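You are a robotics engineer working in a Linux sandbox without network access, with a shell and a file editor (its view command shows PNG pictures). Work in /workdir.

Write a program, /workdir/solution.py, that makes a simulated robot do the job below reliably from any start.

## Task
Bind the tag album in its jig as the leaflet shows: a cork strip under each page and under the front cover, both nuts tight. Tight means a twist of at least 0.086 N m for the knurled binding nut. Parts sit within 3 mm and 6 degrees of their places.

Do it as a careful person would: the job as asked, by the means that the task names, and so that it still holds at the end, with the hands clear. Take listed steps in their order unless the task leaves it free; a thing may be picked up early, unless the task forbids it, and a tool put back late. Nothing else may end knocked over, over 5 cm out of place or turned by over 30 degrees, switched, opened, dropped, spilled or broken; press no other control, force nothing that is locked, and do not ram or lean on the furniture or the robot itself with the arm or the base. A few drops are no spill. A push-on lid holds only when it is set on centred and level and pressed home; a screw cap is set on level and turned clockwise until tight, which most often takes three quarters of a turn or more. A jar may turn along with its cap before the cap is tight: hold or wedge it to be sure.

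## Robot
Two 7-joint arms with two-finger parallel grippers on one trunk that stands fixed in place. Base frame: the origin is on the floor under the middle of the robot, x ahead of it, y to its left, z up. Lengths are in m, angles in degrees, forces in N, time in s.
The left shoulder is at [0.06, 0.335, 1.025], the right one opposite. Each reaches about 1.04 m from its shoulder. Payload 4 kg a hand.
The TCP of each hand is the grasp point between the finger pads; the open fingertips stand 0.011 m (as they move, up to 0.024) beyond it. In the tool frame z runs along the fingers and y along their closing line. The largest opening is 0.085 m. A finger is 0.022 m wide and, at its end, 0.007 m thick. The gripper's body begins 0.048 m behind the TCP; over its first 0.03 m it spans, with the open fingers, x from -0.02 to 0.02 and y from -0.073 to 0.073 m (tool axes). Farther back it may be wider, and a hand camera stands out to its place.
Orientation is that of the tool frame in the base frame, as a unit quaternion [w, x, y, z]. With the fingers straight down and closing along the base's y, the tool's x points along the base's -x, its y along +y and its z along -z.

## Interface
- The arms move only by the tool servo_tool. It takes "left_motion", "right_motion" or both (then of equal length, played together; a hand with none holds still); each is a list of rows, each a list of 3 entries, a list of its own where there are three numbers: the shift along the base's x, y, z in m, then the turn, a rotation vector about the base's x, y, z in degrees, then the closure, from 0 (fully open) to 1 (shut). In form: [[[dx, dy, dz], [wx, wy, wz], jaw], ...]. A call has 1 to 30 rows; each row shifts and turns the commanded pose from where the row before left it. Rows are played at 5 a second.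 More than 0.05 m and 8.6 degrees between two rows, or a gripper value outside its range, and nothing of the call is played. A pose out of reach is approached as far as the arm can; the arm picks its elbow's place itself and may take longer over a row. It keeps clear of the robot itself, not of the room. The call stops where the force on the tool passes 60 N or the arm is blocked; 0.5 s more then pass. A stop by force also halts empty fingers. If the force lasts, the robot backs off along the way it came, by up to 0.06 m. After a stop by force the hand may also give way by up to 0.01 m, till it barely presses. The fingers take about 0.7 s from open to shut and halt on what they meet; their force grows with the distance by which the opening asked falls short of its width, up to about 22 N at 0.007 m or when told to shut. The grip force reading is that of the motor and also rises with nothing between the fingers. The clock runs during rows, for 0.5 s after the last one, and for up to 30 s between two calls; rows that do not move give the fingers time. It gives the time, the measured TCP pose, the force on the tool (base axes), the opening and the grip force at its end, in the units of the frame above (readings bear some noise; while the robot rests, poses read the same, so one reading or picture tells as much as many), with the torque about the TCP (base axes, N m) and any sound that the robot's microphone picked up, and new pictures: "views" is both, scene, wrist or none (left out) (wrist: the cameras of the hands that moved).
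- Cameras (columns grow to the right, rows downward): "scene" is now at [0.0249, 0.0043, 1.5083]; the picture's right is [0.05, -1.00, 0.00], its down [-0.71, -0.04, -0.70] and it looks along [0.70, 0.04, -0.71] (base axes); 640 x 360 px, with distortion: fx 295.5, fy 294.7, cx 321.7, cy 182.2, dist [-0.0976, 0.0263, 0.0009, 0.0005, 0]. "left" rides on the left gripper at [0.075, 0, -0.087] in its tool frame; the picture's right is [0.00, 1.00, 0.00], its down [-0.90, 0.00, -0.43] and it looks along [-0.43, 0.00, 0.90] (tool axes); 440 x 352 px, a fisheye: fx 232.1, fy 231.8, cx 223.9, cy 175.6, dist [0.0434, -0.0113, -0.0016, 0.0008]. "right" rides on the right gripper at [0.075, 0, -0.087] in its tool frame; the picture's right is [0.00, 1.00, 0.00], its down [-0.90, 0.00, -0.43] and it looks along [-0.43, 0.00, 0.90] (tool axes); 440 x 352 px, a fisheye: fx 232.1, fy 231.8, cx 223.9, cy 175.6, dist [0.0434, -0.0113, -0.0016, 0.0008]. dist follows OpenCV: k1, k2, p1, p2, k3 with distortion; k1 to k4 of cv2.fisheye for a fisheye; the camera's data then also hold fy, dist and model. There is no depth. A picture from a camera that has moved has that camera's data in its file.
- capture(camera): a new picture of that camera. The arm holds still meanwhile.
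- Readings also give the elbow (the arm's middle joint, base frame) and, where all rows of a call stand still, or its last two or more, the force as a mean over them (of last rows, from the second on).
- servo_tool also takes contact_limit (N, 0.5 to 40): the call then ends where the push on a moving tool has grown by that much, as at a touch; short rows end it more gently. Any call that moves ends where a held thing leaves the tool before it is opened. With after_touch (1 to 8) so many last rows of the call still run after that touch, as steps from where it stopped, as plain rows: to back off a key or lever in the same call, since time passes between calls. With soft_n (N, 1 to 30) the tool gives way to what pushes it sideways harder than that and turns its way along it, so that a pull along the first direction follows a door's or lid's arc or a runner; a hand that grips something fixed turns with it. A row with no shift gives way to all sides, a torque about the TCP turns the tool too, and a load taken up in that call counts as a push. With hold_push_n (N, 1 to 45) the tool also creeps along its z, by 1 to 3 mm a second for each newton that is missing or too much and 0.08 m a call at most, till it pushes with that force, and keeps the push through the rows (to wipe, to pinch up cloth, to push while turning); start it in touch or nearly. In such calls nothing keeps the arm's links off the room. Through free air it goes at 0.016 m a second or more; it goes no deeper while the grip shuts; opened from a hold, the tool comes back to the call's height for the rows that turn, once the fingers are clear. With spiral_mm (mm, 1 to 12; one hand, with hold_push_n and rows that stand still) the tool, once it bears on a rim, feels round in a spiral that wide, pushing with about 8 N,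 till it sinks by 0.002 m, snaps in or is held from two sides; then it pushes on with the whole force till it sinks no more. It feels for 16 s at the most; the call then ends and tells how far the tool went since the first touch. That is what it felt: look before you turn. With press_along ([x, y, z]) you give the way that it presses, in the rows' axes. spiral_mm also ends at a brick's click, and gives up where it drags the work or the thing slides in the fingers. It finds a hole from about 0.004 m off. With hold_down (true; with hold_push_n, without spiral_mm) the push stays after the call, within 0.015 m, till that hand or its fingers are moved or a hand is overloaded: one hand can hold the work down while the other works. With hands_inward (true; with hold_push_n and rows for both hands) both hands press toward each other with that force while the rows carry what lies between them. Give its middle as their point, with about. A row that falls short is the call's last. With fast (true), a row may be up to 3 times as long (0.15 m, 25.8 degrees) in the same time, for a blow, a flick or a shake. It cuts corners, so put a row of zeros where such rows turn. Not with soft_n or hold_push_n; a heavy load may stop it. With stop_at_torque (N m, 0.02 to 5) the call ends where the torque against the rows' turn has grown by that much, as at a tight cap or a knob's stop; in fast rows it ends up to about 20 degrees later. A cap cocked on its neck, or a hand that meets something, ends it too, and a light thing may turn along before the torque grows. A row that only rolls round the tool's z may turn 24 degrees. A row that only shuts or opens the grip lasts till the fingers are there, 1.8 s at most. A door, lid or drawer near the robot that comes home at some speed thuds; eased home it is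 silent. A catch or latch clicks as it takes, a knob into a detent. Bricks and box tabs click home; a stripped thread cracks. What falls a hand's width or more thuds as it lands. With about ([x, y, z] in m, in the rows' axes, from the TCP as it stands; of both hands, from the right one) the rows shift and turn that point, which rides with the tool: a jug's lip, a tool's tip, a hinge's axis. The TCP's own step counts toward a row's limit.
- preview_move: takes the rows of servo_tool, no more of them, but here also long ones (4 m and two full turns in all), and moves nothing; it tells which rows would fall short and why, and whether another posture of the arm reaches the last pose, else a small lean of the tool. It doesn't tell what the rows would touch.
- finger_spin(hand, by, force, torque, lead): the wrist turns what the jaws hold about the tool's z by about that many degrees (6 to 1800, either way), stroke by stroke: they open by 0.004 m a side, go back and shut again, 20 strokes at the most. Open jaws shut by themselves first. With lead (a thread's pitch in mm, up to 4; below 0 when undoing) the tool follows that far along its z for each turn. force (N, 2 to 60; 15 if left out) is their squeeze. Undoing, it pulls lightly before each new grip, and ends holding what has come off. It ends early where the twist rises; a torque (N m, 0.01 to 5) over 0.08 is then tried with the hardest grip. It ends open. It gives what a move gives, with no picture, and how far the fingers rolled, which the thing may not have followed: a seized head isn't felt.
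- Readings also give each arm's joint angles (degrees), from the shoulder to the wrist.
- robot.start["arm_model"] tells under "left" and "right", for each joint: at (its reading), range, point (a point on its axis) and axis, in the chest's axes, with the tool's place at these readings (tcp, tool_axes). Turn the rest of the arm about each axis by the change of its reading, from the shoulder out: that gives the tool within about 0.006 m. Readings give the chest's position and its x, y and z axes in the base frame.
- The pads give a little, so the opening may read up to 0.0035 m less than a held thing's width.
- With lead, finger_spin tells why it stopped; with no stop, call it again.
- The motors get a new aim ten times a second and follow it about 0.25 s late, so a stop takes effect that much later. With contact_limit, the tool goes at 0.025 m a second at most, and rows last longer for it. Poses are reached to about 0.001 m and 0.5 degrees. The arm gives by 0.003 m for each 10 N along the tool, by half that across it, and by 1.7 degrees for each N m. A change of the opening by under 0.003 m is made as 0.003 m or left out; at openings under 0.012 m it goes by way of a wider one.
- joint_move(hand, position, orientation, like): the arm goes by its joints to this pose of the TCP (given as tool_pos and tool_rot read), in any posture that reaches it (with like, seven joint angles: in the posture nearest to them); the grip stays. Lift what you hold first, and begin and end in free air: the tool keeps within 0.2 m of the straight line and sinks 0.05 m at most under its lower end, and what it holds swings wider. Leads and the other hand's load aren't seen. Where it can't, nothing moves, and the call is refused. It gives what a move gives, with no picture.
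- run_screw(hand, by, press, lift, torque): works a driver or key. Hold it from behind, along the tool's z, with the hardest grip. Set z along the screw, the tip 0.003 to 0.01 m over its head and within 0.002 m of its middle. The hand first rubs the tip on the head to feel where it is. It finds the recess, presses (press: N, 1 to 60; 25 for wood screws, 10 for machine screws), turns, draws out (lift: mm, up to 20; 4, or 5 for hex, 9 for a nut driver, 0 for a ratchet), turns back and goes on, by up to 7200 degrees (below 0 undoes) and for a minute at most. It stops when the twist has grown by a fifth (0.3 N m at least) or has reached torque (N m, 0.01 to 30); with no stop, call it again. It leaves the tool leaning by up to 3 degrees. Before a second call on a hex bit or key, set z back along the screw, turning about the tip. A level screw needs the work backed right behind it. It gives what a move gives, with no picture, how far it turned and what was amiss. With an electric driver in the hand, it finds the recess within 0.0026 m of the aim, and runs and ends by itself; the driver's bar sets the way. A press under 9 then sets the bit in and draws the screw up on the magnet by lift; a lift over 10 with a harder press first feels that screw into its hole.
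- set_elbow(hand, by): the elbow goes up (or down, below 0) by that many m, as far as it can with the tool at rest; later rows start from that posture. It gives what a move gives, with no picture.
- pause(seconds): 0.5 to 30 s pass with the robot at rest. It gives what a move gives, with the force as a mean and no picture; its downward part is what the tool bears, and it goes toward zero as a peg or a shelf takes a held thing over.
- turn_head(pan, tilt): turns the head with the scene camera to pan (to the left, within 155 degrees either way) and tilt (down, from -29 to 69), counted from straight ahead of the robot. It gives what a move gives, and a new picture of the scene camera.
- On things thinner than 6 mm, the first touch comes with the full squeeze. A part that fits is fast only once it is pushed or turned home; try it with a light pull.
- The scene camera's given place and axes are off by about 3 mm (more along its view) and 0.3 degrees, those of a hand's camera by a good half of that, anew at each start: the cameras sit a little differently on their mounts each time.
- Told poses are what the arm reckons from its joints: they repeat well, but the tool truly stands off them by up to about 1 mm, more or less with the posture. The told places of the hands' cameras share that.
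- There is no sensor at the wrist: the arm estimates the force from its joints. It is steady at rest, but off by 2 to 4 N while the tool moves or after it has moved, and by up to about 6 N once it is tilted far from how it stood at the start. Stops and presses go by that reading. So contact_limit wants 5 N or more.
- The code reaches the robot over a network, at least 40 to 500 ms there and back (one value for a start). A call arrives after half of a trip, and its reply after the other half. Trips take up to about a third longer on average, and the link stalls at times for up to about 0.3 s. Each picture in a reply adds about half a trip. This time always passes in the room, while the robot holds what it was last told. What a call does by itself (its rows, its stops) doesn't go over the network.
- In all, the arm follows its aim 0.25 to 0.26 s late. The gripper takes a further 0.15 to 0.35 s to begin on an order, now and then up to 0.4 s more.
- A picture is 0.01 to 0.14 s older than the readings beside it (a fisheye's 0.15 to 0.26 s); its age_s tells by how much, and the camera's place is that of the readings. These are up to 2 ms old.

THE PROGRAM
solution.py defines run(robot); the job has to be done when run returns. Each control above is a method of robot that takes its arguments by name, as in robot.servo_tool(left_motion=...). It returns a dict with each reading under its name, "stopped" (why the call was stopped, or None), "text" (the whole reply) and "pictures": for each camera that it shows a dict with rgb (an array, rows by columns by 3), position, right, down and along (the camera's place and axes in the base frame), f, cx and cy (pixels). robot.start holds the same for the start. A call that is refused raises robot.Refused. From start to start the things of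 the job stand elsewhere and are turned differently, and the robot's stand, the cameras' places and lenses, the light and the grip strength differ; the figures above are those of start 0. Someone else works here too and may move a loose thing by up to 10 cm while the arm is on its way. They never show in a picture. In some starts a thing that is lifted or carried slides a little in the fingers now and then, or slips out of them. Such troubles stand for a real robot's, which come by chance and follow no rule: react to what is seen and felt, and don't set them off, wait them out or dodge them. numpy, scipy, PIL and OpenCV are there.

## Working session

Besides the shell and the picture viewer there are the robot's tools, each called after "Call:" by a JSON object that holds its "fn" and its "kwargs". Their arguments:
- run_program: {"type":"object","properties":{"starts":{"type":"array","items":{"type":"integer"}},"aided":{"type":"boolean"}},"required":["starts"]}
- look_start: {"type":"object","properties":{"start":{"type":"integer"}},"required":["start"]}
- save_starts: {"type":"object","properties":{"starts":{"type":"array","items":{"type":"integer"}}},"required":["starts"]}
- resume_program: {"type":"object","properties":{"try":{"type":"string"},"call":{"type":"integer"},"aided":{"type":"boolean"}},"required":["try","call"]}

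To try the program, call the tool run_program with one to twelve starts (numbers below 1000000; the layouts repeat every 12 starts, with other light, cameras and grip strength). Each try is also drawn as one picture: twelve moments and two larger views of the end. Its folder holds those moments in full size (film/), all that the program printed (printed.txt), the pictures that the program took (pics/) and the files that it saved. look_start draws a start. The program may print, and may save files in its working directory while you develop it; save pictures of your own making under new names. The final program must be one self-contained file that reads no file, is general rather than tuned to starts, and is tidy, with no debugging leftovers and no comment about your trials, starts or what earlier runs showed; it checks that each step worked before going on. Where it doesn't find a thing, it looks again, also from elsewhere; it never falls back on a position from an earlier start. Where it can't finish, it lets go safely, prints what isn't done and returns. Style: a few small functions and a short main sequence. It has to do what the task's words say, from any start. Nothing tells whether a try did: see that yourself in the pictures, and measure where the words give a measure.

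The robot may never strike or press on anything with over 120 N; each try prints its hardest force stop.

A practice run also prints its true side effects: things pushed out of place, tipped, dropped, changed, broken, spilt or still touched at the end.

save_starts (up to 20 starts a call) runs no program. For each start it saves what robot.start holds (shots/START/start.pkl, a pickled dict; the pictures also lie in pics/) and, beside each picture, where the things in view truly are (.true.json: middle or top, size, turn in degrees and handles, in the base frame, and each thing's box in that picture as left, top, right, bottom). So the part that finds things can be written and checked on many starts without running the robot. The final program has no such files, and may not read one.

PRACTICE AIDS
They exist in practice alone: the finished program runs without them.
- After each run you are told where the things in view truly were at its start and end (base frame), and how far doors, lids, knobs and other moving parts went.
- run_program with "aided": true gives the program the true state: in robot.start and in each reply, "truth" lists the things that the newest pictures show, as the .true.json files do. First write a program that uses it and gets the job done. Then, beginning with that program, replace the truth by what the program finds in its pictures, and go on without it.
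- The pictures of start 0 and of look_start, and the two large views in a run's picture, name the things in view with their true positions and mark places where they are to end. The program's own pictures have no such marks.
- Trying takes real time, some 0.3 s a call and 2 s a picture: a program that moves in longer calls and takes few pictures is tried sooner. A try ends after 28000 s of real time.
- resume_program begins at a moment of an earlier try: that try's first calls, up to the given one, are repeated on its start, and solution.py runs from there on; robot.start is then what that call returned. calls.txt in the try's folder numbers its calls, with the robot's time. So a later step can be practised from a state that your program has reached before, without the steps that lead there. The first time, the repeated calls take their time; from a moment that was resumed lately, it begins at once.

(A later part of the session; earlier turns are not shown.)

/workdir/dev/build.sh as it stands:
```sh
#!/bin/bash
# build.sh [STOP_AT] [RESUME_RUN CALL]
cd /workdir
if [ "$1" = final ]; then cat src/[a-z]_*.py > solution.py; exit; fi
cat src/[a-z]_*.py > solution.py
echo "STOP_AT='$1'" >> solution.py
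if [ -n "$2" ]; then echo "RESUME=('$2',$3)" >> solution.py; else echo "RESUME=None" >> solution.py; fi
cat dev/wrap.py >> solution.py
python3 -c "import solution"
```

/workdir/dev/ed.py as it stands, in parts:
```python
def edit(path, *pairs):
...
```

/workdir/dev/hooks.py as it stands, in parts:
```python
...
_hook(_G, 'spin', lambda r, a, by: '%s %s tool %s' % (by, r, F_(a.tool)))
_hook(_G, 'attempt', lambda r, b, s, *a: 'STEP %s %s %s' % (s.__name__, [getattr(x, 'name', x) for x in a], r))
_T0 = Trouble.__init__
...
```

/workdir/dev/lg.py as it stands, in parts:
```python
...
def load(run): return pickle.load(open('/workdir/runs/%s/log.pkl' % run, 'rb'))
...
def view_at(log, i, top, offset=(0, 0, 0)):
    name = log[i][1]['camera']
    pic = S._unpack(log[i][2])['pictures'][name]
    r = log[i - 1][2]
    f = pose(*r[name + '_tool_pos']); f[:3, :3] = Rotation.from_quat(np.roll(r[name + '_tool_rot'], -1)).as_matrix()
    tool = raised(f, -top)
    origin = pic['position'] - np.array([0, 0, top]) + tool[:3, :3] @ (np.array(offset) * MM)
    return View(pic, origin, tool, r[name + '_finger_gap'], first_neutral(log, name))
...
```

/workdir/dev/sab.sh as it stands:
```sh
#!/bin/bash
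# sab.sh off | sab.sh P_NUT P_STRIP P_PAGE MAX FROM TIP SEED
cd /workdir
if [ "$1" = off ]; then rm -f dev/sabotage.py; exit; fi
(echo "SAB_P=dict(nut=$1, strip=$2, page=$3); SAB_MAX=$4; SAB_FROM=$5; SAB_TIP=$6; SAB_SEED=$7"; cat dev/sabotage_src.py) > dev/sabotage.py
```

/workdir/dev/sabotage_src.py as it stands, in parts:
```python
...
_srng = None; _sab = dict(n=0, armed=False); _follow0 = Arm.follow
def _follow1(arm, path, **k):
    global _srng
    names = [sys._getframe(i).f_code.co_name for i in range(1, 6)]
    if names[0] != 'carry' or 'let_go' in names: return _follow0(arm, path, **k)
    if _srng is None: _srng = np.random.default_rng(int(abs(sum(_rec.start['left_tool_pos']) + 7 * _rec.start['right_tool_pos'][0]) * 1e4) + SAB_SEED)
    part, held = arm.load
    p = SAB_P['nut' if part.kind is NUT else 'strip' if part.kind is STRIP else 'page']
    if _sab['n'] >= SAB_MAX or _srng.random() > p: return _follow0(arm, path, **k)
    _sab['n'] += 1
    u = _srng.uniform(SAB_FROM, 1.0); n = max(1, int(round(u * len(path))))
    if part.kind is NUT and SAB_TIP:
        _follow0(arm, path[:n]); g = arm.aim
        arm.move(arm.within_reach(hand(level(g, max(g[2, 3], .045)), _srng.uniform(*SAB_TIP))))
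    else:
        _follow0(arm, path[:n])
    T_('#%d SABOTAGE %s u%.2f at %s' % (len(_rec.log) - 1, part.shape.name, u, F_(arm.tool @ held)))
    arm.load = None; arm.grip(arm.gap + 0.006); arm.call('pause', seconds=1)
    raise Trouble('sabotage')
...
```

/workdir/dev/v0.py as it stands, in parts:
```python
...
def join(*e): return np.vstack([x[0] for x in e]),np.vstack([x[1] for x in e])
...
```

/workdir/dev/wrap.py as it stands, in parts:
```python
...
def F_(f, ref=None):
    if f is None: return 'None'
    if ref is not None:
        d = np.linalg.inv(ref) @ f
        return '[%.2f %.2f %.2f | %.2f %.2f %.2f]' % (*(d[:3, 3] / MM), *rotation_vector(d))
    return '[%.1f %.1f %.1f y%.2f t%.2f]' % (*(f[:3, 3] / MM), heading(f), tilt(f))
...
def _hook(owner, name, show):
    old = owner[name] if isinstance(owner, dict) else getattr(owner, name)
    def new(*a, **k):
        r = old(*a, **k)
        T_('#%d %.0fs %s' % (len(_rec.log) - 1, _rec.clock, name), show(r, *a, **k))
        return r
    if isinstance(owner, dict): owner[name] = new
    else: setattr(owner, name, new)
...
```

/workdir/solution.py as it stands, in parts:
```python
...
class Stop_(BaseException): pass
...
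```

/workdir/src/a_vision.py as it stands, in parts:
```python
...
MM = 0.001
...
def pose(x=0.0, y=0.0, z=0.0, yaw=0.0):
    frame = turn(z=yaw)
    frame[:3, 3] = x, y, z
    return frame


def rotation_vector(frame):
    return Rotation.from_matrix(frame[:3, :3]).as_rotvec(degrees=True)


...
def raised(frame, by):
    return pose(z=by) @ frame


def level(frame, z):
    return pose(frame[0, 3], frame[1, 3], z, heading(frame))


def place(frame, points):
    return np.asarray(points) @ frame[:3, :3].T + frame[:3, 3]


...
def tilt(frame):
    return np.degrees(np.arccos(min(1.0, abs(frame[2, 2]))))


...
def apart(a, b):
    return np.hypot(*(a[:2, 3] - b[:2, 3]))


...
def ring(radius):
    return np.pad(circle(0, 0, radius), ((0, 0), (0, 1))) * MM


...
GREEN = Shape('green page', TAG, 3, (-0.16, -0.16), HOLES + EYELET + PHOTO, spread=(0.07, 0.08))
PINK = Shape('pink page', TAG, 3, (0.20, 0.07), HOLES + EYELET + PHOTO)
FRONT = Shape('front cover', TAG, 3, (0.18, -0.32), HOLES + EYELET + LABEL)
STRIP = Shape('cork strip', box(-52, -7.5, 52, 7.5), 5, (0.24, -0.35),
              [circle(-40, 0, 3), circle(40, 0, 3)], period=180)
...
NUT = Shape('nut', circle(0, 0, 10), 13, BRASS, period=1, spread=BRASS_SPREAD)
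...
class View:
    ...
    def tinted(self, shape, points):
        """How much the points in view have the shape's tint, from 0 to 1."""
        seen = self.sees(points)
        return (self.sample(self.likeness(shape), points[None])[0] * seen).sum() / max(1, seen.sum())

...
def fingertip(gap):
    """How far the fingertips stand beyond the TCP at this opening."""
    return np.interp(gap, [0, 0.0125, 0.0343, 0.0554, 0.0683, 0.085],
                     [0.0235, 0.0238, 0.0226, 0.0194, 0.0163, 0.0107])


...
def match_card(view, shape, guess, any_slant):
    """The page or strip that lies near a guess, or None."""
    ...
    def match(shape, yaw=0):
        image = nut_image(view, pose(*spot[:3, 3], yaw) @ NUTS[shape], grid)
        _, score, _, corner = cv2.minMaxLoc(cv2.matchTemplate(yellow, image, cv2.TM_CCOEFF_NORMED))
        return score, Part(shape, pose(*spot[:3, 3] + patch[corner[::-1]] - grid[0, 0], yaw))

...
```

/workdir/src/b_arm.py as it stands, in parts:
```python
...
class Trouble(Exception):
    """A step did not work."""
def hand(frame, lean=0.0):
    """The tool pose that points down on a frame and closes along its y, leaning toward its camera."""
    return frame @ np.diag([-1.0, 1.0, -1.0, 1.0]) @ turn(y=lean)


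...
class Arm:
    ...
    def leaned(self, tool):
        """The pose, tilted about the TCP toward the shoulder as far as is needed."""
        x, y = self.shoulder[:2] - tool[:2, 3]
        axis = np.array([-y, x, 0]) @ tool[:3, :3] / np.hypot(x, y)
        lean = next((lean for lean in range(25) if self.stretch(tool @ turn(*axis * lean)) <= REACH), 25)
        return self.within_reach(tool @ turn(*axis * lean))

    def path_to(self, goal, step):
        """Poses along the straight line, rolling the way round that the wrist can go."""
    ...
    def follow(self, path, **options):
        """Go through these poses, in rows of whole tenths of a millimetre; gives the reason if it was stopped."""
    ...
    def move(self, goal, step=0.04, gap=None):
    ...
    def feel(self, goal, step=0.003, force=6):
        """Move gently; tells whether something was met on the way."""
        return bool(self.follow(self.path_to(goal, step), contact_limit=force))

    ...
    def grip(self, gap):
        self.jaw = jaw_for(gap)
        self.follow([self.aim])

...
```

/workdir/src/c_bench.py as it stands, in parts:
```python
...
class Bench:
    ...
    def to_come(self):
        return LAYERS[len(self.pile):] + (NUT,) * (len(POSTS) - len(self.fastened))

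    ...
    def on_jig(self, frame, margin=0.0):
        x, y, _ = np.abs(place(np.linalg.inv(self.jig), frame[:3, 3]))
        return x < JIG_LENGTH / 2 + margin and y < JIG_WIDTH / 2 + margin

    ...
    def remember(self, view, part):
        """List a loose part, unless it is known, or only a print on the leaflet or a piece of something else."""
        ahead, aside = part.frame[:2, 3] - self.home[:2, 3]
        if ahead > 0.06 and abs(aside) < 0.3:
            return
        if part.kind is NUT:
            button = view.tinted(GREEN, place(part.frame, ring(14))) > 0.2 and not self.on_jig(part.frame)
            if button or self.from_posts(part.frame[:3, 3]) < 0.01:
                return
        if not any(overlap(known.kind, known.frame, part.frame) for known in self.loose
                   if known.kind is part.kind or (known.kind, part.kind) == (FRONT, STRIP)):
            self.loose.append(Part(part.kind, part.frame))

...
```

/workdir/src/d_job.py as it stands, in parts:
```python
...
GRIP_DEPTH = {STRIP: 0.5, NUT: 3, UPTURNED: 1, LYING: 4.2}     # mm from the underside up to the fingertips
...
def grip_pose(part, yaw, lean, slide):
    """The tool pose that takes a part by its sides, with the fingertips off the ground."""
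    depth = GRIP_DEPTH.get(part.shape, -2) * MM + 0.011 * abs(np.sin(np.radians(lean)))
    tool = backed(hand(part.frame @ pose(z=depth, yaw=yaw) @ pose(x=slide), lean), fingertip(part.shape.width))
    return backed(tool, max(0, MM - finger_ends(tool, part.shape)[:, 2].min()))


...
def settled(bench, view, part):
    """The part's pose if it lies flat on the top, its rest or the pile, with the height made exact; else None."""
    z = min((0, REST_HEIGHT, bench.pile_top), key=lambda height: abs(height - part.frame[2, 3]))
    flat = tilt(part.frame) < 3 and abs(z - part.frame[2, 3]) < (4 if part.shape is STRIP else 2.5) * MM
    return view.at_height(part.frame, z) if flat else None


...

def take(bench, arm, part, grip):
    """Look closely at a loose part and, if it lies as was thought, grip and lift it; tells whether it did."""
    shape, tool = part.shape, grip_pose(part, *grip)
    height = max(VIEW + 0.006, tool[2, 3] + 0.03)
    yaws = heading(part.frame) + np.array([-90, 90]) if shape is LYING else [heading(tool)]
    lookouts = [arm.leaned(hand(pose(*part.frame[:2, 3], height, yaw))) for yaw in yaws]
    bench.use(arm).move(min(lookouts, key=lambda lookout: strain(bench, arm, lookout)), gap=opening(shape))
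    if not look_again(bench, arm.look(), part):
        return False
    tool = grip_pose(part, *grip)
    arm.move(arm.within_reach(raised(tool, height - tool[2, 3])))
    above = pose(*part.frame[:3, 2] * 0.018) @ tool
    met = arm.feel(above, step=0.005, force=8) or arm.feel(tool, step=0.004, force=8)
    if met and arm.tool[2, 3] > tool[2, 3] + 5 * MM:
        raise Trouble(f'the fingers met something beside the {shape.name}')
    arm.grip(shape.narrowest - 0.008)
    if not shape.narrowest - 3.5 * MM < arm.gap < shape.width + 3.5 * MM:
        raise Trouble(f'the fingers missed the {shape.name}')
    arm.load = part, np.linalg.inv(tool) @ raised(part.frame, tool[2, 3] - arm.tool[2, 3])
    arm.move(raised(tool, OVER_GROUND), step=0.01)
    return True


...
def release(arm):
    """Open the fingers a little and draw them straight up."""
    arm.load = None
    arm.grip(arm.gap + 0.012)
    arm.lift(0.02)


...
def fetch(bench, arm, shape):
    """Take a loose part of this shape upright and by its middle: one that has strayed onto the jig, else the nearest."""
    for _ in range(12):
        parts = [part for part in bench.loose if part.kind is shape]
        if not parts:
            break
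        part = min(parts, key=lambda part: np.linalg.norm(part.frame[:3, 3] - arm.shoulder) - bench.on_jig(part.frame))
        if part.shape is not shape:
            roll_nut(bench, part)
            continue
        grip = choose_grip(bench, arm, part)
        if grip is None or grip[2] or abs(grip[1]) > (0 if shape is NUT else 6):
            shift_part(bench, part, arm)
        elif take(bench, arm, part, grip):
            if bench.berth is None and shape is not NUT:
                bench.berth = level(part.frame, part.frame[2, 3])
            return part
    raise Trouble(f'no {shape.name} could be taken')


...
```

View /tmp/cap1.png

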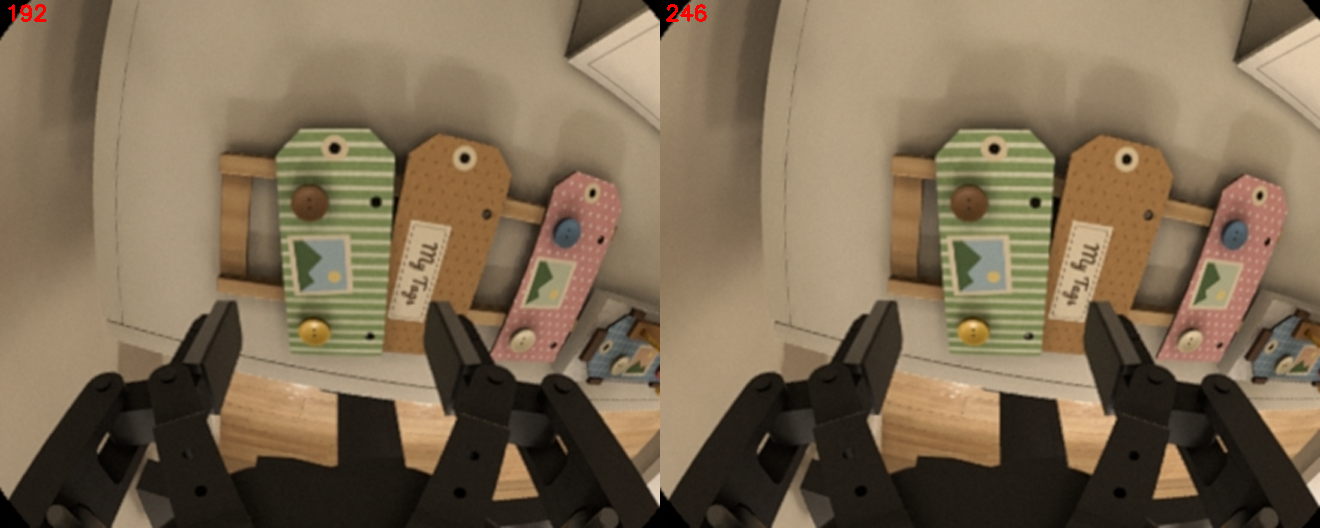

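View /tmp/cap.png

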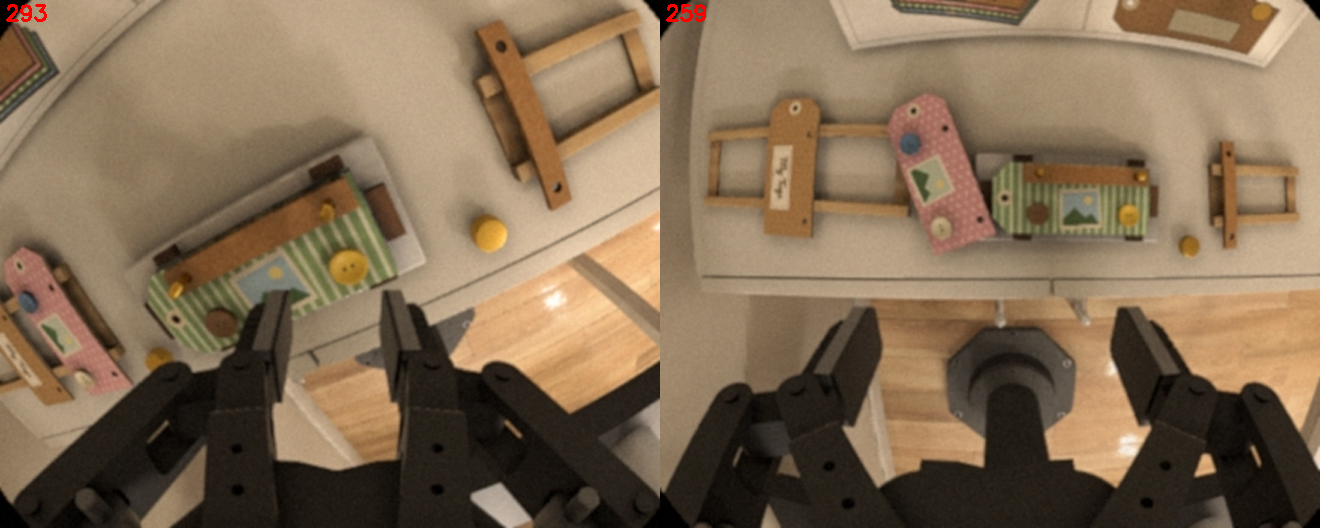

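```bash
cd /workdir; cat > dev/t15.py <<'E'
# raw fitted pose of cards at the close looks, against the truth
import sys, re; sys.path.insert(0, '/workdir/dev')
from lg import *
from multiprocessing import Pool
SH = {s.name: s for s in (GREEN, PINK, FRONT, STRIP)}
def looks(run):
    cal = dict(left=(.8, (0, 0, 0)), right=(.8, (0, 0, 0)))
    for l in open('runs/%s/trace.txt' % run):
        m = re.search(r'tune_camera (\w+) top (\S+) offset \[(.*?)\]', l)
        if m: cal[m.group(1)] = float(m.group(2)), [float(x) for x in m.group(3).split()]
        m = re.match(r'#(\d+) \S+ look_again \w+ (green page|pink page|front cover|cork strip) \[(\S+) (\S+) (\S+) y(\S+) t\S+\] (true.*?) q', l)
        if m: yield int(m.group(1)), SH[m.group(2)], pose(*[float(m.group(k)) * MM for k in (3, 4, 5)], float(m.group(6))), m.group(7), dict(cal)
def work(run):
    log = load(run); out = []
    for i, shape, f, true, cal in looks(run):
        v = view_at(log, i, *cal[log[i][1]['camera']])
        p = match_card(v, shape, f, False)
        if p is None: out.append('%s %d %s none %s' % (run, i, shape.name, true)); continue
        r = rotation_vector(np.linalg.inv(level(p.frame, 0)) @ p.frame)
        out.append('%s %d %-11s z %.1f roll %.1f pitch %.1f  %s' % (run, i, shape.name, p.frame[2, 3] / MM, r[0], r[1], true))
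    return out
if __name__ == '__main__':
    with Pool(2) as p:
        for o in p.imap(work, sys.argv[1:]): print('\n'.join(o), flush=True)
E
python3 dev/t15.py 016_start23 016_start4 016_start20 016_start2 015_start2 015_start4 014_start20 014_start15 014_start16 014_start18 014_start19 014_start21 014_start22 > /tmp/t15.txt; grep -v cork /tmp/t15.txt; grep cork /tmp/t15.txt | awk '{print $6,$10}' | tr '\n' ';'
```

```text
016_start23 161 green page  z 9.5 roll 0.1 pitch -0.2  true 670 277 10 y-175 t0
016_start23 192 green page  z 11.3 roll 2.4 pitch -0.3  true 667 247 10 y-166 t3
016_start23 218 green page  z 11.0 roll 2.8 pitch -0.3  true 667 250 10 y-167 t3
016_start23 246 green page  z 10.9 roll 2.9 pitch -0.1  true 666 254 10 y-167 t3
016_start23 272 green page  z 11.1 roll 2.6 pitch -0.0  true 666 257 10 y-167 t3
016_start23 300 green page  z 10.9 roll 2.1 pitch -0.0  true 665 261 10 y-167 t3
016_start23 326 green page  z 11.1 roll 2.8 pitch -0.4  true 665 265 10 y-167 t3
016_start23 354 green page  z 10.9 roll 2.7 pitch -0.1  true 666 269 10 y-167 t3
016_start4 172 green page  z 9.5 roll -0.6 pitch 0.2  true 691 327 10 y174 t0
016_start4 248 pink page   z 9.5 roll -0.4 pitch 0.4  true 674 158 10 y174 t0
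016_start4 277 pink page   z 16.3 roll 8.7 pitch -1.5  true 669 100 10 y-159 t11
016_start4 343 pink page   z 9.7 roll -0.0 pitch 0.5  true 675 158 10 y175 t0
016_start4 426 front cover z 10.0 roll -0.2 pitch 0.7  true 682 242 10 y174 t0
016_start20 186 green page  z 9.5 roll -0.0 pitch -0.1  true 741 318 10 y-180 t0
016_start20 262 pink page   z 9.8 roll 0.1 pitch 0.0  true 742 148 10 y-180 t0
016_start20 350 front cover z 9.9 roll -0.1 pitch 0.2  true 742 233 10 y-180 t0
016_start2 159 green page  z 9.7 roll 0.2 pitch 0.6  true 706 376 10 y172 t0
016_start2 241 pink page   z 9.6 roll 0.8 pitch 0.7  true 682 208 10 y172 t0
016_start2 313 front cover z 9.6 roll -0.0 pitch 0.6  true 694 292 10 y172 t0
015_start2 181 green page  z 9.8 roll -0.1 pitch -0.3  true 706 376 10 y172 t0
015_start2 261 pink page   z 10.3 roll 0.8 pitch -0.1  true 682 208 10 y172 t0
015_start2 337 front cover z 9.9 roll -0.6 pitch 0.3  true 694 292 10 y172 t0








8.7 -0.8;9.2 -0.6;8.6 -0.3;8.7 0.1;9.0 -0.8;8.7 -1.1;7.8 0.3;8.8 -1.0;9.1 -0.7;9.1 -1.0;9.0 -0.5;9.0 -0.1;9.5 -0.8;
```

```bash
cd /workdir; cat > /tmp/e3.py <<'E'
import sys; sys.path.insert(0,'/workdir/dev')
from ed import edit
edit('src/c_bench.py',
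("view.tinted(GREEN, place(part.frame, ring(14))) > 0.2 and not self.on_jig(part.frame)", "view.tinted(GREEN, place(part.frame, ring(14))) > 0.2"))
edit('src/d_job.py',
("""    depth = GRIP_DEPTH.get(part.shape, -2) * MM + 0.011""", """    depth = GRIP_DEPTH.get(part.shape, 0 if tilt(part.frame) > 0.01 else -2) * MM + 0.011"""),
("""    flat = tilt(part.frame) < 3 and abs(z - part.frame[2, 3]) < (4 if part.shape is STRIP else 2.5) * MM
""", """    flat = tilt(part.frame) < 1.7 and abs(z - part.frame[2, 3]) < (3 if part.shape is STRIP else 1.5) * MM
"""),
("def take(bench", '''def draw_back(bench, arm, part):
    """Press the fingertips on a page or strip that they could not get round, and draw it toward its berth."""
    release(arm)
    tool = hand(level(part.frame, part.frame[2, 3] + part.shape.height + fingertip(0)))
    arm.move(arm.leaned(raised(tool, 0.02)), gap=0)
    if arm.feel(raised(arm.aim, -0.03)):
        way = (bench.berth - part.frame)[:2, 3] * min(1, 0.025 / apart(bench.berth, part.frame))
        arm.follow(arm.path_to(pose(*way) @ arm.aim, 0.003), hold_push_n=6)
        arm.aim = arm.tool


def take(bench'''),
(("    met = arm.feel(above", "    arm.load = part, np.linalg.inv(tool) @ raised"), '''    met = arm.feel(above, step=0.005, force=8) or arm.feel(tool, step=0.004, force=8)
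    if not met or arm.tool[2, 3] < tool[2, 3] + 5 * MM:
        arm.grip(shape.narrowest - 0.008)
    if not shape.narrowest - 3.5 * MM < arm.gap < shape.width + 3.5 * MM:
        if bench.berth is not None and shape is bench.to_come[0] and apart(bench.berth, part.frame) > 5 * MM:
            draw_back(bench, arm, part)
        raise Trouble(f'the fingers did not get round the {shape.name}')
'''),
("""        part = min(parts, key=lambda part: np.linalg.norm(part.frame[:3, 3] - arm.shoulder) - bench.on_jig(part.frame))
""", """        part = min(parts, key=lambda part: np.linalg.norm(part.frame[:3, 3] - arm.shoulder)
                   + apart(part.frame, bench.jig) - bench.on_jig(part.frame))
"""))
E
python3 /tmp/e3.py; cat >> dev/hooks.py <<'E'
_hook(_G, 'draw_back', lambda r, b, a, p: 'tool %s F %s' % (F_(a.tool), a.reading[a.name + '_ft_force']))
E
dev/build.sh ""; grep -n "^#19[0-9]" runs/016_start23/trace.txt | head -5; head -30 runs/016_start23/calls.txt; grep -n "^19[0-6]" runs/016_start23/calls.txt
```

```text
75:#192 321s look_again True green page [666.4 246.6 10.0 y-166.72 t0.00] true 667 247 10 y-166 t3 q0.99
76:#194 324s feel left False off [0.03 -0.28 0.16 | 0.21 0.14 0.18] F [0.4, 1.0, 2.0]
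77:#195 326s feel left False off [-0.01 -0.09 -0.64 | -0.03 0.23 0.31] F [-1.0, 1.9, 3.2]
79:#196 328s TROUBLE the fingers missed the green page
80:#199 330s let_go 
1 6.6 s joint_move
2 10.1 s joint_move
3 13.5 s servo_tool
4 16.7 s servo_tool
5 17.8 s pause
6 17.9 s capture
7 19.4 s servo_tool
8 20.6 s pause
9 20.7 s capture
10 22.5 s servo_tool
11 23.6 s pause
12 23.7 s capture
13 25.4 s servo_tool
14 27.4 s servo_tool
15 28.4 s pause
16 28.6 s capture
17 30.4 s servo_tool
18 31.6 s pause
19 31.6 s capture
20 41.6 s servo_tool
21 42.7 s servo_tool
22 43.5 s servo_tool
23 46.4 s servo_tool
24 47.2 s servo_tool
25 49.5 s servo_tool
26 50.3 s servo_tool
27 51.3 s servo_tool
28 54.3 s servo_tool
29 55.4 s pause
30 55.5 s capture
190:190 319.6 s servo_tool
191:191 320.7 s pause
192:192 320.8 s capture
193:193 321.9 s servo_tool
194:194 324.3 s servo_tool
195:195 325.9 s servo_tool
196:196 327.7 s servo_tool
```

```bash
cd /workdir; dev/build.sh press_down_never runs/016_start23 192 2>&1 | tail -1; sed -i 's/ + apart(part.frame, bench.jig) - bench.on_jig(part.frame))/ - bench.on_jig(part.frame))/' solution.py; cat >> solution.py <<'E'
_al = add_layer
def add_layer(bench, shape):
    if len(bench.pile) >= 3: raise Stop_()
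    return _al(bench, shape)
E
python3 -c "import solution"
```

```text
(no output)
```

Call:
{"fn": "resume_program", "kwargs": {"try": "016_start23", "call": 192, "aided": true}}

```text
start 23: the program ran to its end; ended at 398 s after 31 calls; force stops 0; side effects: album jig was pushed out of place; picture: runs/017_start23/film.png
truly, at the start (base frame, m): cork strip middle [0.659, -0.192, 0.812], turned 5.0 degrees; green page middle [0.67, 0.277, 0.814], turned -175.0 degrees; cork strip middle [0.662, -0.237, 0.812], turned 5.0 degrees; pink page middle [0.685, 0.108, 0.814], turned -175.0 degrees; cork strip middle [0.666, -0.282, 0.812], turned 5.0 degrees; brown front cover middle [0.678, 0.192, 0.811], turned -175.0 degrees; knurled binding nut middle [0.637, -0.108, 0.806], turned -90.0 degrees; knurled binding nut middle [0.635, -0.023, 0.806], turned 31.0 degrees; page rest middle [0.678, 0.192, 0.805], turned -85.0 degrees; blue back cover middle [0.725, -0.04, 0.835], turned -90.0 degrees; strip rest middle [0.662, -0.237, 0.805], turned -85.0 degrees; binding jig middle [0.725, -0.04, 0.811], turned -90.0 degrees
truly, at the end (base frame, m): cork strip middle [0.659, -0.192, 0.812], turned 5.0 degrees; green page middle [0.645, -0.018, 0.829], turned -91.0 degrees; cork strip middle [0.662, -0.237, 0.812], turned 5.0 degrees; pink page middle [0.685, 0.108, 0.814], turned -175.0 degrees; cork strip middle [0.666, -0.028, 0.823], turned 89.0 degrees; brown front cover middle [0.677, 0.194, 0.811], turned -175.0 degrees; knurled binding nut middle [0.601, -0.165, 0.806], turned -75.0 degrees; knurled binding nut middle [0.598, -0.126, 0.806], turned 32.0 degrees; blue back cover middle [0.646, -0.018, 0.835], turned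 -91.0 degrees; binding jig middle [0.645, -0.018, 0.811], turned -90.0 degrees; strip rest middle [0.662, -0.237, 0.805], turned -85.0 degrees; album leaflet middle [0.874, -0.063, 0.94], turned -94.0 degrees; page rest middle [0.678, 0.192, 0.805], turned -85.0 degrees; sheet of pink paper middle [0.47, -0.68, 0.76], its own corners [[0.366, -0.605, 0.76], [0.374, -0.765, 0.76], [0.574, -0.755, 0.76], [0.566, -0.595, 0.76]], 100% lying open; middle left small parts cabinet drawer middle [0.825, -0.655, 0.897], slid to 0.0 (shut 0.0, open 0.125); top left small parts cabinet drawer middle [0.825, -0.655, 0.994], slid to 0.0 (shut 0.0, open 0.125)
truly, parts that move: middle left small parts cabinet drawer slides from 0 (shut) to 125 (open) mm: 0 at the start, 0 to 0 on the way, 0 at the end; top left small parts cabinet drawer slides from 0 (shut) to 125 (open) mm: 0 at the start, 0 to 0 on the way, 0 at the end; right low cupboard door turns from 0 (shut) to 108 (open) degrees: 0 at the start, 0 to 0 on the way, 0 at the end; left low cupboard door turns from 0 (shut) to 108 (open) degrees: 0 at the start, 0 to 0 on the way, 0 at the end; bottom left small parts cabinet drawer slides from 0 (shut) to 125 (open) mm: 0 at the start, 0 to 0 on the way, 0 at the end
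Trouble: the nut is not where it was.
Trouble: the green page slipped out of the fingers.
stopped for development
```

```bash
cd /workdir; python3 - <<'E'
import sys; sys.path.insert(0,'/workdir/dev')
from ed import edit
edit('dev/sabotage_src.py',
("    if _sab['n'] >= SAB_MAX or _srng.random() > p: return", "    if _sab['n'] >= SAB_MAX + (part.shape is GREEN) or _srng.random() > p: return"),
("u = _srng.uniform(SAB_FROM, 1.0);", "u = _srng.uniform(SAB_FROM, 0.12 if part.shape is GREEN and _sab['n'] == 1 else 1.0);"),
("    if part.kind is NUT and SAB_TIP:", "    if part.kind is NUT and SAB_TIP and _srng.random() < 0.5:"))
open('dev/sabotage_src.py','a').write('''_attempt0 = attempt
def attempt(bench, step, *a):
    _sab['n'] = 0
    return _attempt0(bench, step, *a, tries=12)
''')
edit('dev/hooks.py', ("_hook(_G, 'attempt', lambda r, b, s, *a:", "_hook(_G, 'attempt', lambda r, b, s, *a, **k:"))
edit('src/d_job.py', ("tries=8", "tries=10"))
E
cat > dev/su.sh <<'E'
#!/bin/bash
# su.sh RUN... : troubles per run, one line
for r in "$@"; do echo -n "$r: "; grep "TROUBLE\|SABOTAGE\|draw_back\|STEP.*False\|Error" /workdir/runs/$r/trace.txt | grep -v "TROUBLE sabotage" | sed 's/ [0-9]*s TROUBLE/ T:/; s/SABOTAGE \(.*\) u\([0-9.]*\) at.*/S(\1 \2)/; s/ [0-9]*s draw_back.*/ DRAW/; s/; the commanded.*//; s/cork strip/st/; s/ page//; s/ cover//' | cut -c1-70 | tr '\n' ' '; echo; done
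E
chmod +x dev/su.sh; dev/sab.sh 0.8 0.8 0.9 2 0.03 "(40,70)" 1; dev/build.sh ""
```

```text
(no output)
```

Call:
{"fn": "run_program", "kwargs": {"starts": [1,3,5,7], "aided": true}}

```text
start 1: the program ran to its end; ended at 2103 s after 1035 calls; force stops 0; side effects: none; picture: runs/018_start1/film.png
truly, at the start (base frame, m): cork strip middle [0.669, -0.138, 0.812], turned 26.0 degrees; green page middle [0.656, 0.379, 0.814], turned -180.0 degrees; cork strip middle [0.689, -0.178, 0.812], turned 26.0 degrees; pink page middle [0.657, 0.209, 0.814], turned -180.0 degrees; cork strip middle [0.708, -0.219, 0.812], turned 26.0 degrees; brown front cover middle [0.657, 0.294, 0.811], turned -180.0 degrees; knurled binding nut middle [0.639, 0.026, 0.806], turned 30.0 degrees; knurled binding nut middle [0.65, 0.084, 0.806], turned -114.0 degrees; strip rest middle [0.689, -0.178, 0.805], turned -64.0 degrees
truly, at the end (base frame, m): cork strip middle [0.742, -0.001, 0.823], turned 90.0 degrees; green page middle [0.722, 0.008, 0.829], turned -90.0 degrees; cork strip middle [0.693, -0.177, 0.808], turned 67.0 degrees; pink page middle [0.666, 0.304, 0.814], turned -174.0 degrees; cork strip middle [0.752, -0.274, 0.812], turned 45.0 degrees; brown front cover middle [0.671, 0.368, 0.811], turned -174.0 degrees; knurled binding nut middle [0.616, -0.084, 0.806], turned 30.0 degrees; knurled binding nut middle [0.65, 0.138, 0.806], turned -113.0 degrees; page rest middle [0.657, 0.294, 0.805], turned -90.0 degrees; strip rest middle [0.725, -0.247, 0.805], turned -47.0 degrees; blue back cover middle [0.722, 0.009, 0.835], turned -90.0 degrees; binding jig middle [0.722, 0.01, 0.811], turned -90.0 degrees; sheet of pink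 paper middle [0.47, -0.63, 0.76], its own corners [[0.366, -0.555, 0.76], [0.374, -0.715, 0.76], [0.574, -0.705, 0.76], [0.566, -0.545, 0.76]], 100% lying open; album leaflet middle [0.879, 0.053, 0.94], turned -86.0 degrees; middle left small parts cabinet drawer middle [0.825, -0.605, 0.897], slid to 0.0 (shut 0.0, open 0.125); top left small parts cabinet drawer middle [0.825, -0.605, 0.994], slid to 0.0 (shut 0.0, open 0.125)
truly, parts that move: middle left small parts cabinet drawer slides from 0 (shut) to 125 (open) mm: 0 at the start, 0 to 0 on the way, 0 at the end; top left small parts cabinet drawer slides from 0 (shut) to 125 (open) mm: 0 at the start, 0 to 0 on the way, 0 at the end; bottom left small parts cabinet drawer slides from 0 (shut) to 125 (open) mm: 0 at the start, 0 to 0 on the way, 0 at the end; right low cupboard door turns from 0 (shut) to 108 (open) degrees: 0 at the start, 0 to 0 on the way, 0 at the end; left low cupboard door turns from 0 (shut) to 108 (open) degrees: 0 at the start, 0 to 0 on the way, 0 at the end
Trouble: sabotage.
Trouble: sabotage.
Trouble: sabotage.
Trouble: the green page slipped out of the fingers.
Trouble: sabotage.
Trouble: the fingers did not get round the green page.
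Trouble: the green page slipped out of the fingers.
Trouble: sabotage.
Trouble: the fingers did not get round the green page.
Trouble: the fingers did not get round the green page.
Trouble: the green page slipped out of the fingers.
Trouble: the fingers did not get round the green page.
Trouble: the green page does not go onto the posts.
Trouble: the fingers did not get round the green page.
Trouble: sabotage.
Trouble: the fingers did not get round the cork strip.
Trouble: the fingers did not get round the cork strip.
Trouble: the fingers did not get round the cork strip.
Trouble: the fingers did not get round the cork strip.
Trouble: the fingers did not get round the cork strip.
Trouble: the fingers did not get round the cork strip.
Trouble: the fingers did not get round the cork strip.
Trouble: the fingers did not get round the cork strip.
Trouble: the fingers did not get round the cork strip.
Trouble: the fingers did not get round the cork strip.
Trouble: the fingers did not get round the cork strip.
Not done: adding a cork strip; adding a pink page; adding a cork strip; adding a front cover; tightening the left nut; tightening the right nut; tightening the left nut.

start 3: the program ran to its end; ended at 1375 s after 754 calls; force stops 0; side effects: none; picture: runs/018_start3/film.png
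truly, at the start (base frame, m): cork strip middle [0.723, -0.129, 0.812], turned 8.0 degrees; green page middle [0.75, 0.336, 0.814], turned 169.0 degrees; cork strip middle [0.729, -0.174, 0.812], turned 8.0 degrees; pink page middle [0.717, 0.169, 0.814], turned 169.0 degrees; cork strip middle [0.735, -0.218, 0.812], turned 8.0 degrees; brown front cover middle [0.734, 0.253, 0.811], turned 169.0 degrees; knurled binding nut middle [0.7, 0.037, 0.806], turned -109.0 degrees; knurled binding nut middle [0.664, -0.037, 0.806], turned -74.0 degrees
truly, at the end (base frame, m): cork strip middle [0.794, 0.003, 0.823], turned 89.0 degrees; green page middle [0.752, 0.331, 0.816], turned -170.0 degrees; cork strip middle [0.729, -0.174, 0.812], turned 8.0 degrees; pink page middle [0.717, 0.169, 0.814], turned 169.0 degrees; cork strip middle [0.735, -0.218, 0.812], turned 8.0 degrees; brown front cover middle [0.752, 0.282, 0.811], turned 179.0 degrees; knurled binding nut middle [0.659, 0.113, 0.81], turned -168.0 degrees; knurled binding nut middle [0.686, -0.158, 0.809], turned -117.0 degrees; page rest middle [0.734, 0.253, 0.805], turned -101.0 degrees; strip rest middle [0.729, -0.174, 0.805], turned -82.0 degrees; sheet of pink paper middle [0.52, -0.63, 0.76], its own corners [[0.416, -0.555, 0.76], [0.424, -0.715, 0.76], [0.624, -0.705, 0.76], [0.616, -0.545, 0.76]], 100% lying open; blue back cover middle [0.774, 0.013, 0.835], turned -91.0 degrees; binding jig middle [0.774, 0.013, 0.811], turned -91.0 degrees; album leaflet middle [0.943, 0.088, 0.94], turned -90.0 degrees; middle left small parts cabinet drawer middle [0.875, -0.604, 0.897], slid to 0.0 (shut 0.0, open 0.125); top left small parts cabinet drawer middle [0.875, -0.604, 0.994], slid to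 0.0 (shut 0.0, open 0.125)
truly, parts that move: middle left small parts cabinet drawer slides from 0 (shut) to 125 (open) mm: 0 at the start, 0 to 0 on the way, 0 at the end; top left small parts cabinet drawer slides from 0 (shut) to 125 (open) mm: 0 at the start, 0 to 0 on the way, 0 at the end; right low cupboard door turns from 0 (shut) to 108 (open) degrees: 0 at the start, 0 to 0 on the way, 0 at the end; left low cupboard door turns from 0 (shut) to 108 (open) degrees: 0 at the start, 0 to 0 on the way, 0 at the end; bottom left small parts cabinet drawer slides from 0 (shut) to 125 (open) mm: 0 at the start, 0 to 0 on the way, 0 at the end
Trouble: sabotage.
Trouble: sabotage.
Trouble: the fingers did not get round the lying nut.
Trouble: the fingers did not get round the lying nut.
Trouble: sabotage.
Trouble: sabotage.
Trouble: sabotage.
Trouble: the fingers did not get round the green page.
Trouble: the fingers did not get round the green page.
Trouble: the fingers did not get round the green page.
Trouble: the fingers did not get round the green page.
Trouble: the fingers did not get round the green page.
Trouble: the fingers did not get round the green page.
Trouble: the fingers did not get round the green page.
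Trouble: the fingers did not get round the green page.
Trouble: the fingers did not get round the green page.
Trouble: the fingers did not get round the green page.
Trouble: the fingers did not get round the green page.
Not done: adding a green page; adding a cork strip; adding a pink page; adding a cork strip; adding a front cover; tightening the left nut; tightening the right nut; tightening the left nut.

start 5: the program ran to its end; ended at 838 s after 480 calls; force stops 0; side effects: none; picture: runs/018_start5/film.png
truly, at the start (base frame, m): cork strip middle [0.629, -0.18, 0.812], turned 20.0 degrees; green page middle [0.616, 0.321, 0.814], turned 178.0 degrees; cork strip middle [0.644, -0.222, 0.812], turned 20.0 degrees; pink page middle [0.611, 0.151, 0.814], turned 178.0 degrees; cork strip middle [0.66, -0.265, 0.812], turned 20.0 degrees; brown front cover middle [0.614, 0.236, 0.811], turned 178.0 degrees; knurled binding nut middle [0.69, 0.091, 0.806], turned 22.0 degrees; knurled binding nut middle [0.576, -0.092, 0.806], turned -78.0 degrees; strip rest middle [0.644, -0.222, 0.805], turned -70.0 degrees; page rest middle [0.614, 0.236, 0.805], turned -92.0 degrees; blue back cover middle [0.675, -0.04, 0.835], turned -90.0 degrees; binding jig middle [0.675, -0.04, 0.811], turned -90.0 degrees
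truly, at the end (base frame, m): cork strip middle [0.63, -0.178, 0.802], turned 20.0 degrees; green page middle [0.616, 0.321, 0.814], turned 178.0 degrees; cork strip middle [0.647, -0.236, 0.812], turned 21.0 degrees; pink page middle [0.611, 0.151, 0.814], turned 178.0 degrees; cork strip middle [0.661, -0.273, 0.812], turned 21.0 degrees; brown front cover middle [0.614, 0.236, 0.811], turned 178.0 degrees; knurled binding nut middle [0.69, 0.091, 0.806], turned 22.0 degrees; knurled binding nut middle [0.576, -0.092, 0.806], turned -78.0 degrees; page rest middle [0.614, 0.236, 0.805], turned -92.0 degrees; strip rest middle [0.65, -0.246, 0.805], turned -70.0 degrees; blue back cover middle [0.673, -0.042, 0.835], turned -90.0 degrees; binding jig middle [0.673, -0.042, 0.811], turned -90.0 degrees; album leaflet middle [0.822, -0.06, 0.94], turned -88.0 degrees; middle left small parts cabinet drawer middle [0.775, -0.655, 0.897], slid to 0.0 (shut 0.0, open 0.125); top left small parts cabinet drawer middle [0.775, -0.655, 0.994], slid to 0.0 (shut 0.0, open 0.125); bottom left small parts cabinet drawer middle [0.775, -0.655, 0.8], slid to 0.0 (shut 0.0, open 0.125)
truly, parts that move: middle left small parts cabinet drawer slides from 0 (shut) to 125 (open) mm: 0 at the start, 0 to 0 on the way, 0 at the end; top left small parts cabinet drawer slides from 0 (shut) to 125 (open) mm: 0 at the start, 0 to 0 on the way, 0 at the end; bottom left small parts cabinet drawer slides from 0 (shut) to 125 (open) mm: 0 at the start, 0 to 0 on the way, 0 at the end; right low cupboard door turns from 0 (shut) to 108 (open) degrees: 0 at the start, 0 to 0 on the way, 0 at the end; left low cupboard door turns from 0 (shut) to 108 (open) degrees: 0 at the start, 0 to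 0 on the way, 0 at the end
Trouble: sabotage.
Trouble: sabotage.
Trouble: the fingers did not get round the cork strip.
Trouble: the fingers did not get round the cork strip.
Trouble: the fingers did not get round the cork strip.
Trouble: the fingers did not get round the cork strip.
Trouble: the fingers did not get round the cork strip.
Trouble: the fingers did not get round the cork strip.
Trouble: the fingers did not get round the cork strip.
Trouble: the fingers did not get round the cork strip.
Trouble: the fingers did not get round the cork strip.
Trouble: the fingers did not get round the cork strip.
Not done: adding a cork strip; adding a green page; adding a cork strip; adding a pink page; adding a cork strip; adding a front cover; tightening the left nut; tightening the right nut; tightening the left nut.

start 7: the program ran to its end; ended at 1746 s after 1017 calls; force stops 0; side effects: none; picture: runs/018_start7/film.png
truly, at the start (base frame, m): cork strip middle [0.702, -0.204, 0.812], turned -13.0 degrees; green page middle [0.708, 0.299, 0.814], turned 172.0 degrees; cork strip middle [0.692, -0.247, 0.812], turned -13.0 degrees; pink page middle [0.684, 0.131, 0.814], turned 172.0 degrees; cork strip middle [0.683, -0.291, 0.812], turned -13.0 degrees; brown front cover middle [0.696, 0.215, 0.811], turned 172.0 degrees; knurled binding nut middle [0.628, -0.118, 0.806], turned 145.0 degrees; knurled binding nut middle [0.654, -0.052, 0.806], turned -79.0 degrees; strip rest middle [0.692, -0.247, 0.805], turned -103.0 degrees
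truly, at the end (base frame, m): cork strip middle [0.745, -0.049, 0.823], turned 90.0 degrees; green page middle [0.725, -0.04, 0.829], turned -90.0 degrees; cork strip middle [0.744, -0.049, 0.831], turned 90.0 degrees; pink page middle [0.725, -0.039, 0.837], turned -90.0 degrees; cork strip middle [0.684, -0.29, 0.802], turned 38.0 degrees; brown front cover middle [0.707, 0.26, 0.811], turned 172.0 degrees; knurled binding nut middle [0.597, 0.094, 0.806], turned -175.0 degrees; knurled binding nut middle [0.6, -0.124, 0.806], turned -101.0 degrees; page rest middle [0.696, 0.215, 0.805], turned -98.0 degrees; strip rest middle [0.727, -0.316, 0.805], turned -135.0 degrees; blue back cover middle [0.725, -0.039, 0.835], turned -90.0 degrees; binding jig middle [0.725, -0.039, 0.811], turned -91.0 degrees; album leaflet middle [0.884, -0.021, 0.94], turned -91.0 degrees; sheet of pink paper middle [0.47, -0.68, 0.76], its own corners [[0.366, -0.605, 0.76], [0.374, -0.765, 0.76], [0.574, -0.755, 0.76], [0.566, -0.595, 0.76]], 100% lying open; middle left small parts cabinet drawer middle [0.825, -0.655, 0.897], slid to 0.0 (shut 0.0, open 0.125); top left small parts cabinet drawer middle [0.825, -0.655, 0.994], slid to 0.0 (shut 0.0, open 0.125)
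truly, parts that move: middle left small parts cabinet drawer slides from 0 (shut) to 125 (open) mm: 0 at the start, 0 to 0 on the way, 0 at the end; top left small parts cabinet drawer slides from 0 (shut) to 125 (open) mm: 0 at the start, 0 to 0 on the way, 0 at the end; right low cupboard door turns from 0 (shut) to 108 (open) degrees: 0 at the start, 0 to 0 on the way, 0 at the end; left low cupboard door turns from 0 (shut) to 108 (open) degrees: 0 at the start, 0 to 0 on the way, 0 at the end; bottom left small parts cabinet drawer slides from 0 (shut) to 125 (open) mm: 0 at the start, 0 to 0 on the way, 0 at the end
Trouble: sabotage.
Trouble: sabotage.
Trouble: sabotage.
Trouble: sabotage.
Trouble: sabotage.
Trouble: sabotage.
Trouble: sabotage.
Trouble: the fingers did not get round the green page.
Trouble: the fingers did not get round the green page.
Trouble: sabotage.
Trouble: sabotage.
Trouble: sabotage.
Trouble: sabotage.
Trouble: sabotage.
Trouble: the fingers did not get round the cork strip.
Trouble: the fingers did not get round the cork strip.
Trouble: the fingers did not get round the cork strip.
Trouble: the fingers did not get round the cork strip.
Trouble: the fingers did not get round the cork strip.
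Trouble: the fingers did not get round the cork strip.
Trouble: the fingers did not get round the cork strip.
Trouble: the fingers did not get round the cork strip.
Trouble: the fingers did not get round the cork strip.
Trouble: the fingers did not get round the cork strip.
Not done: adding a cork strip; adding a front cover; tightening the left nut; tightening the right nut; tightening the left nut.
```

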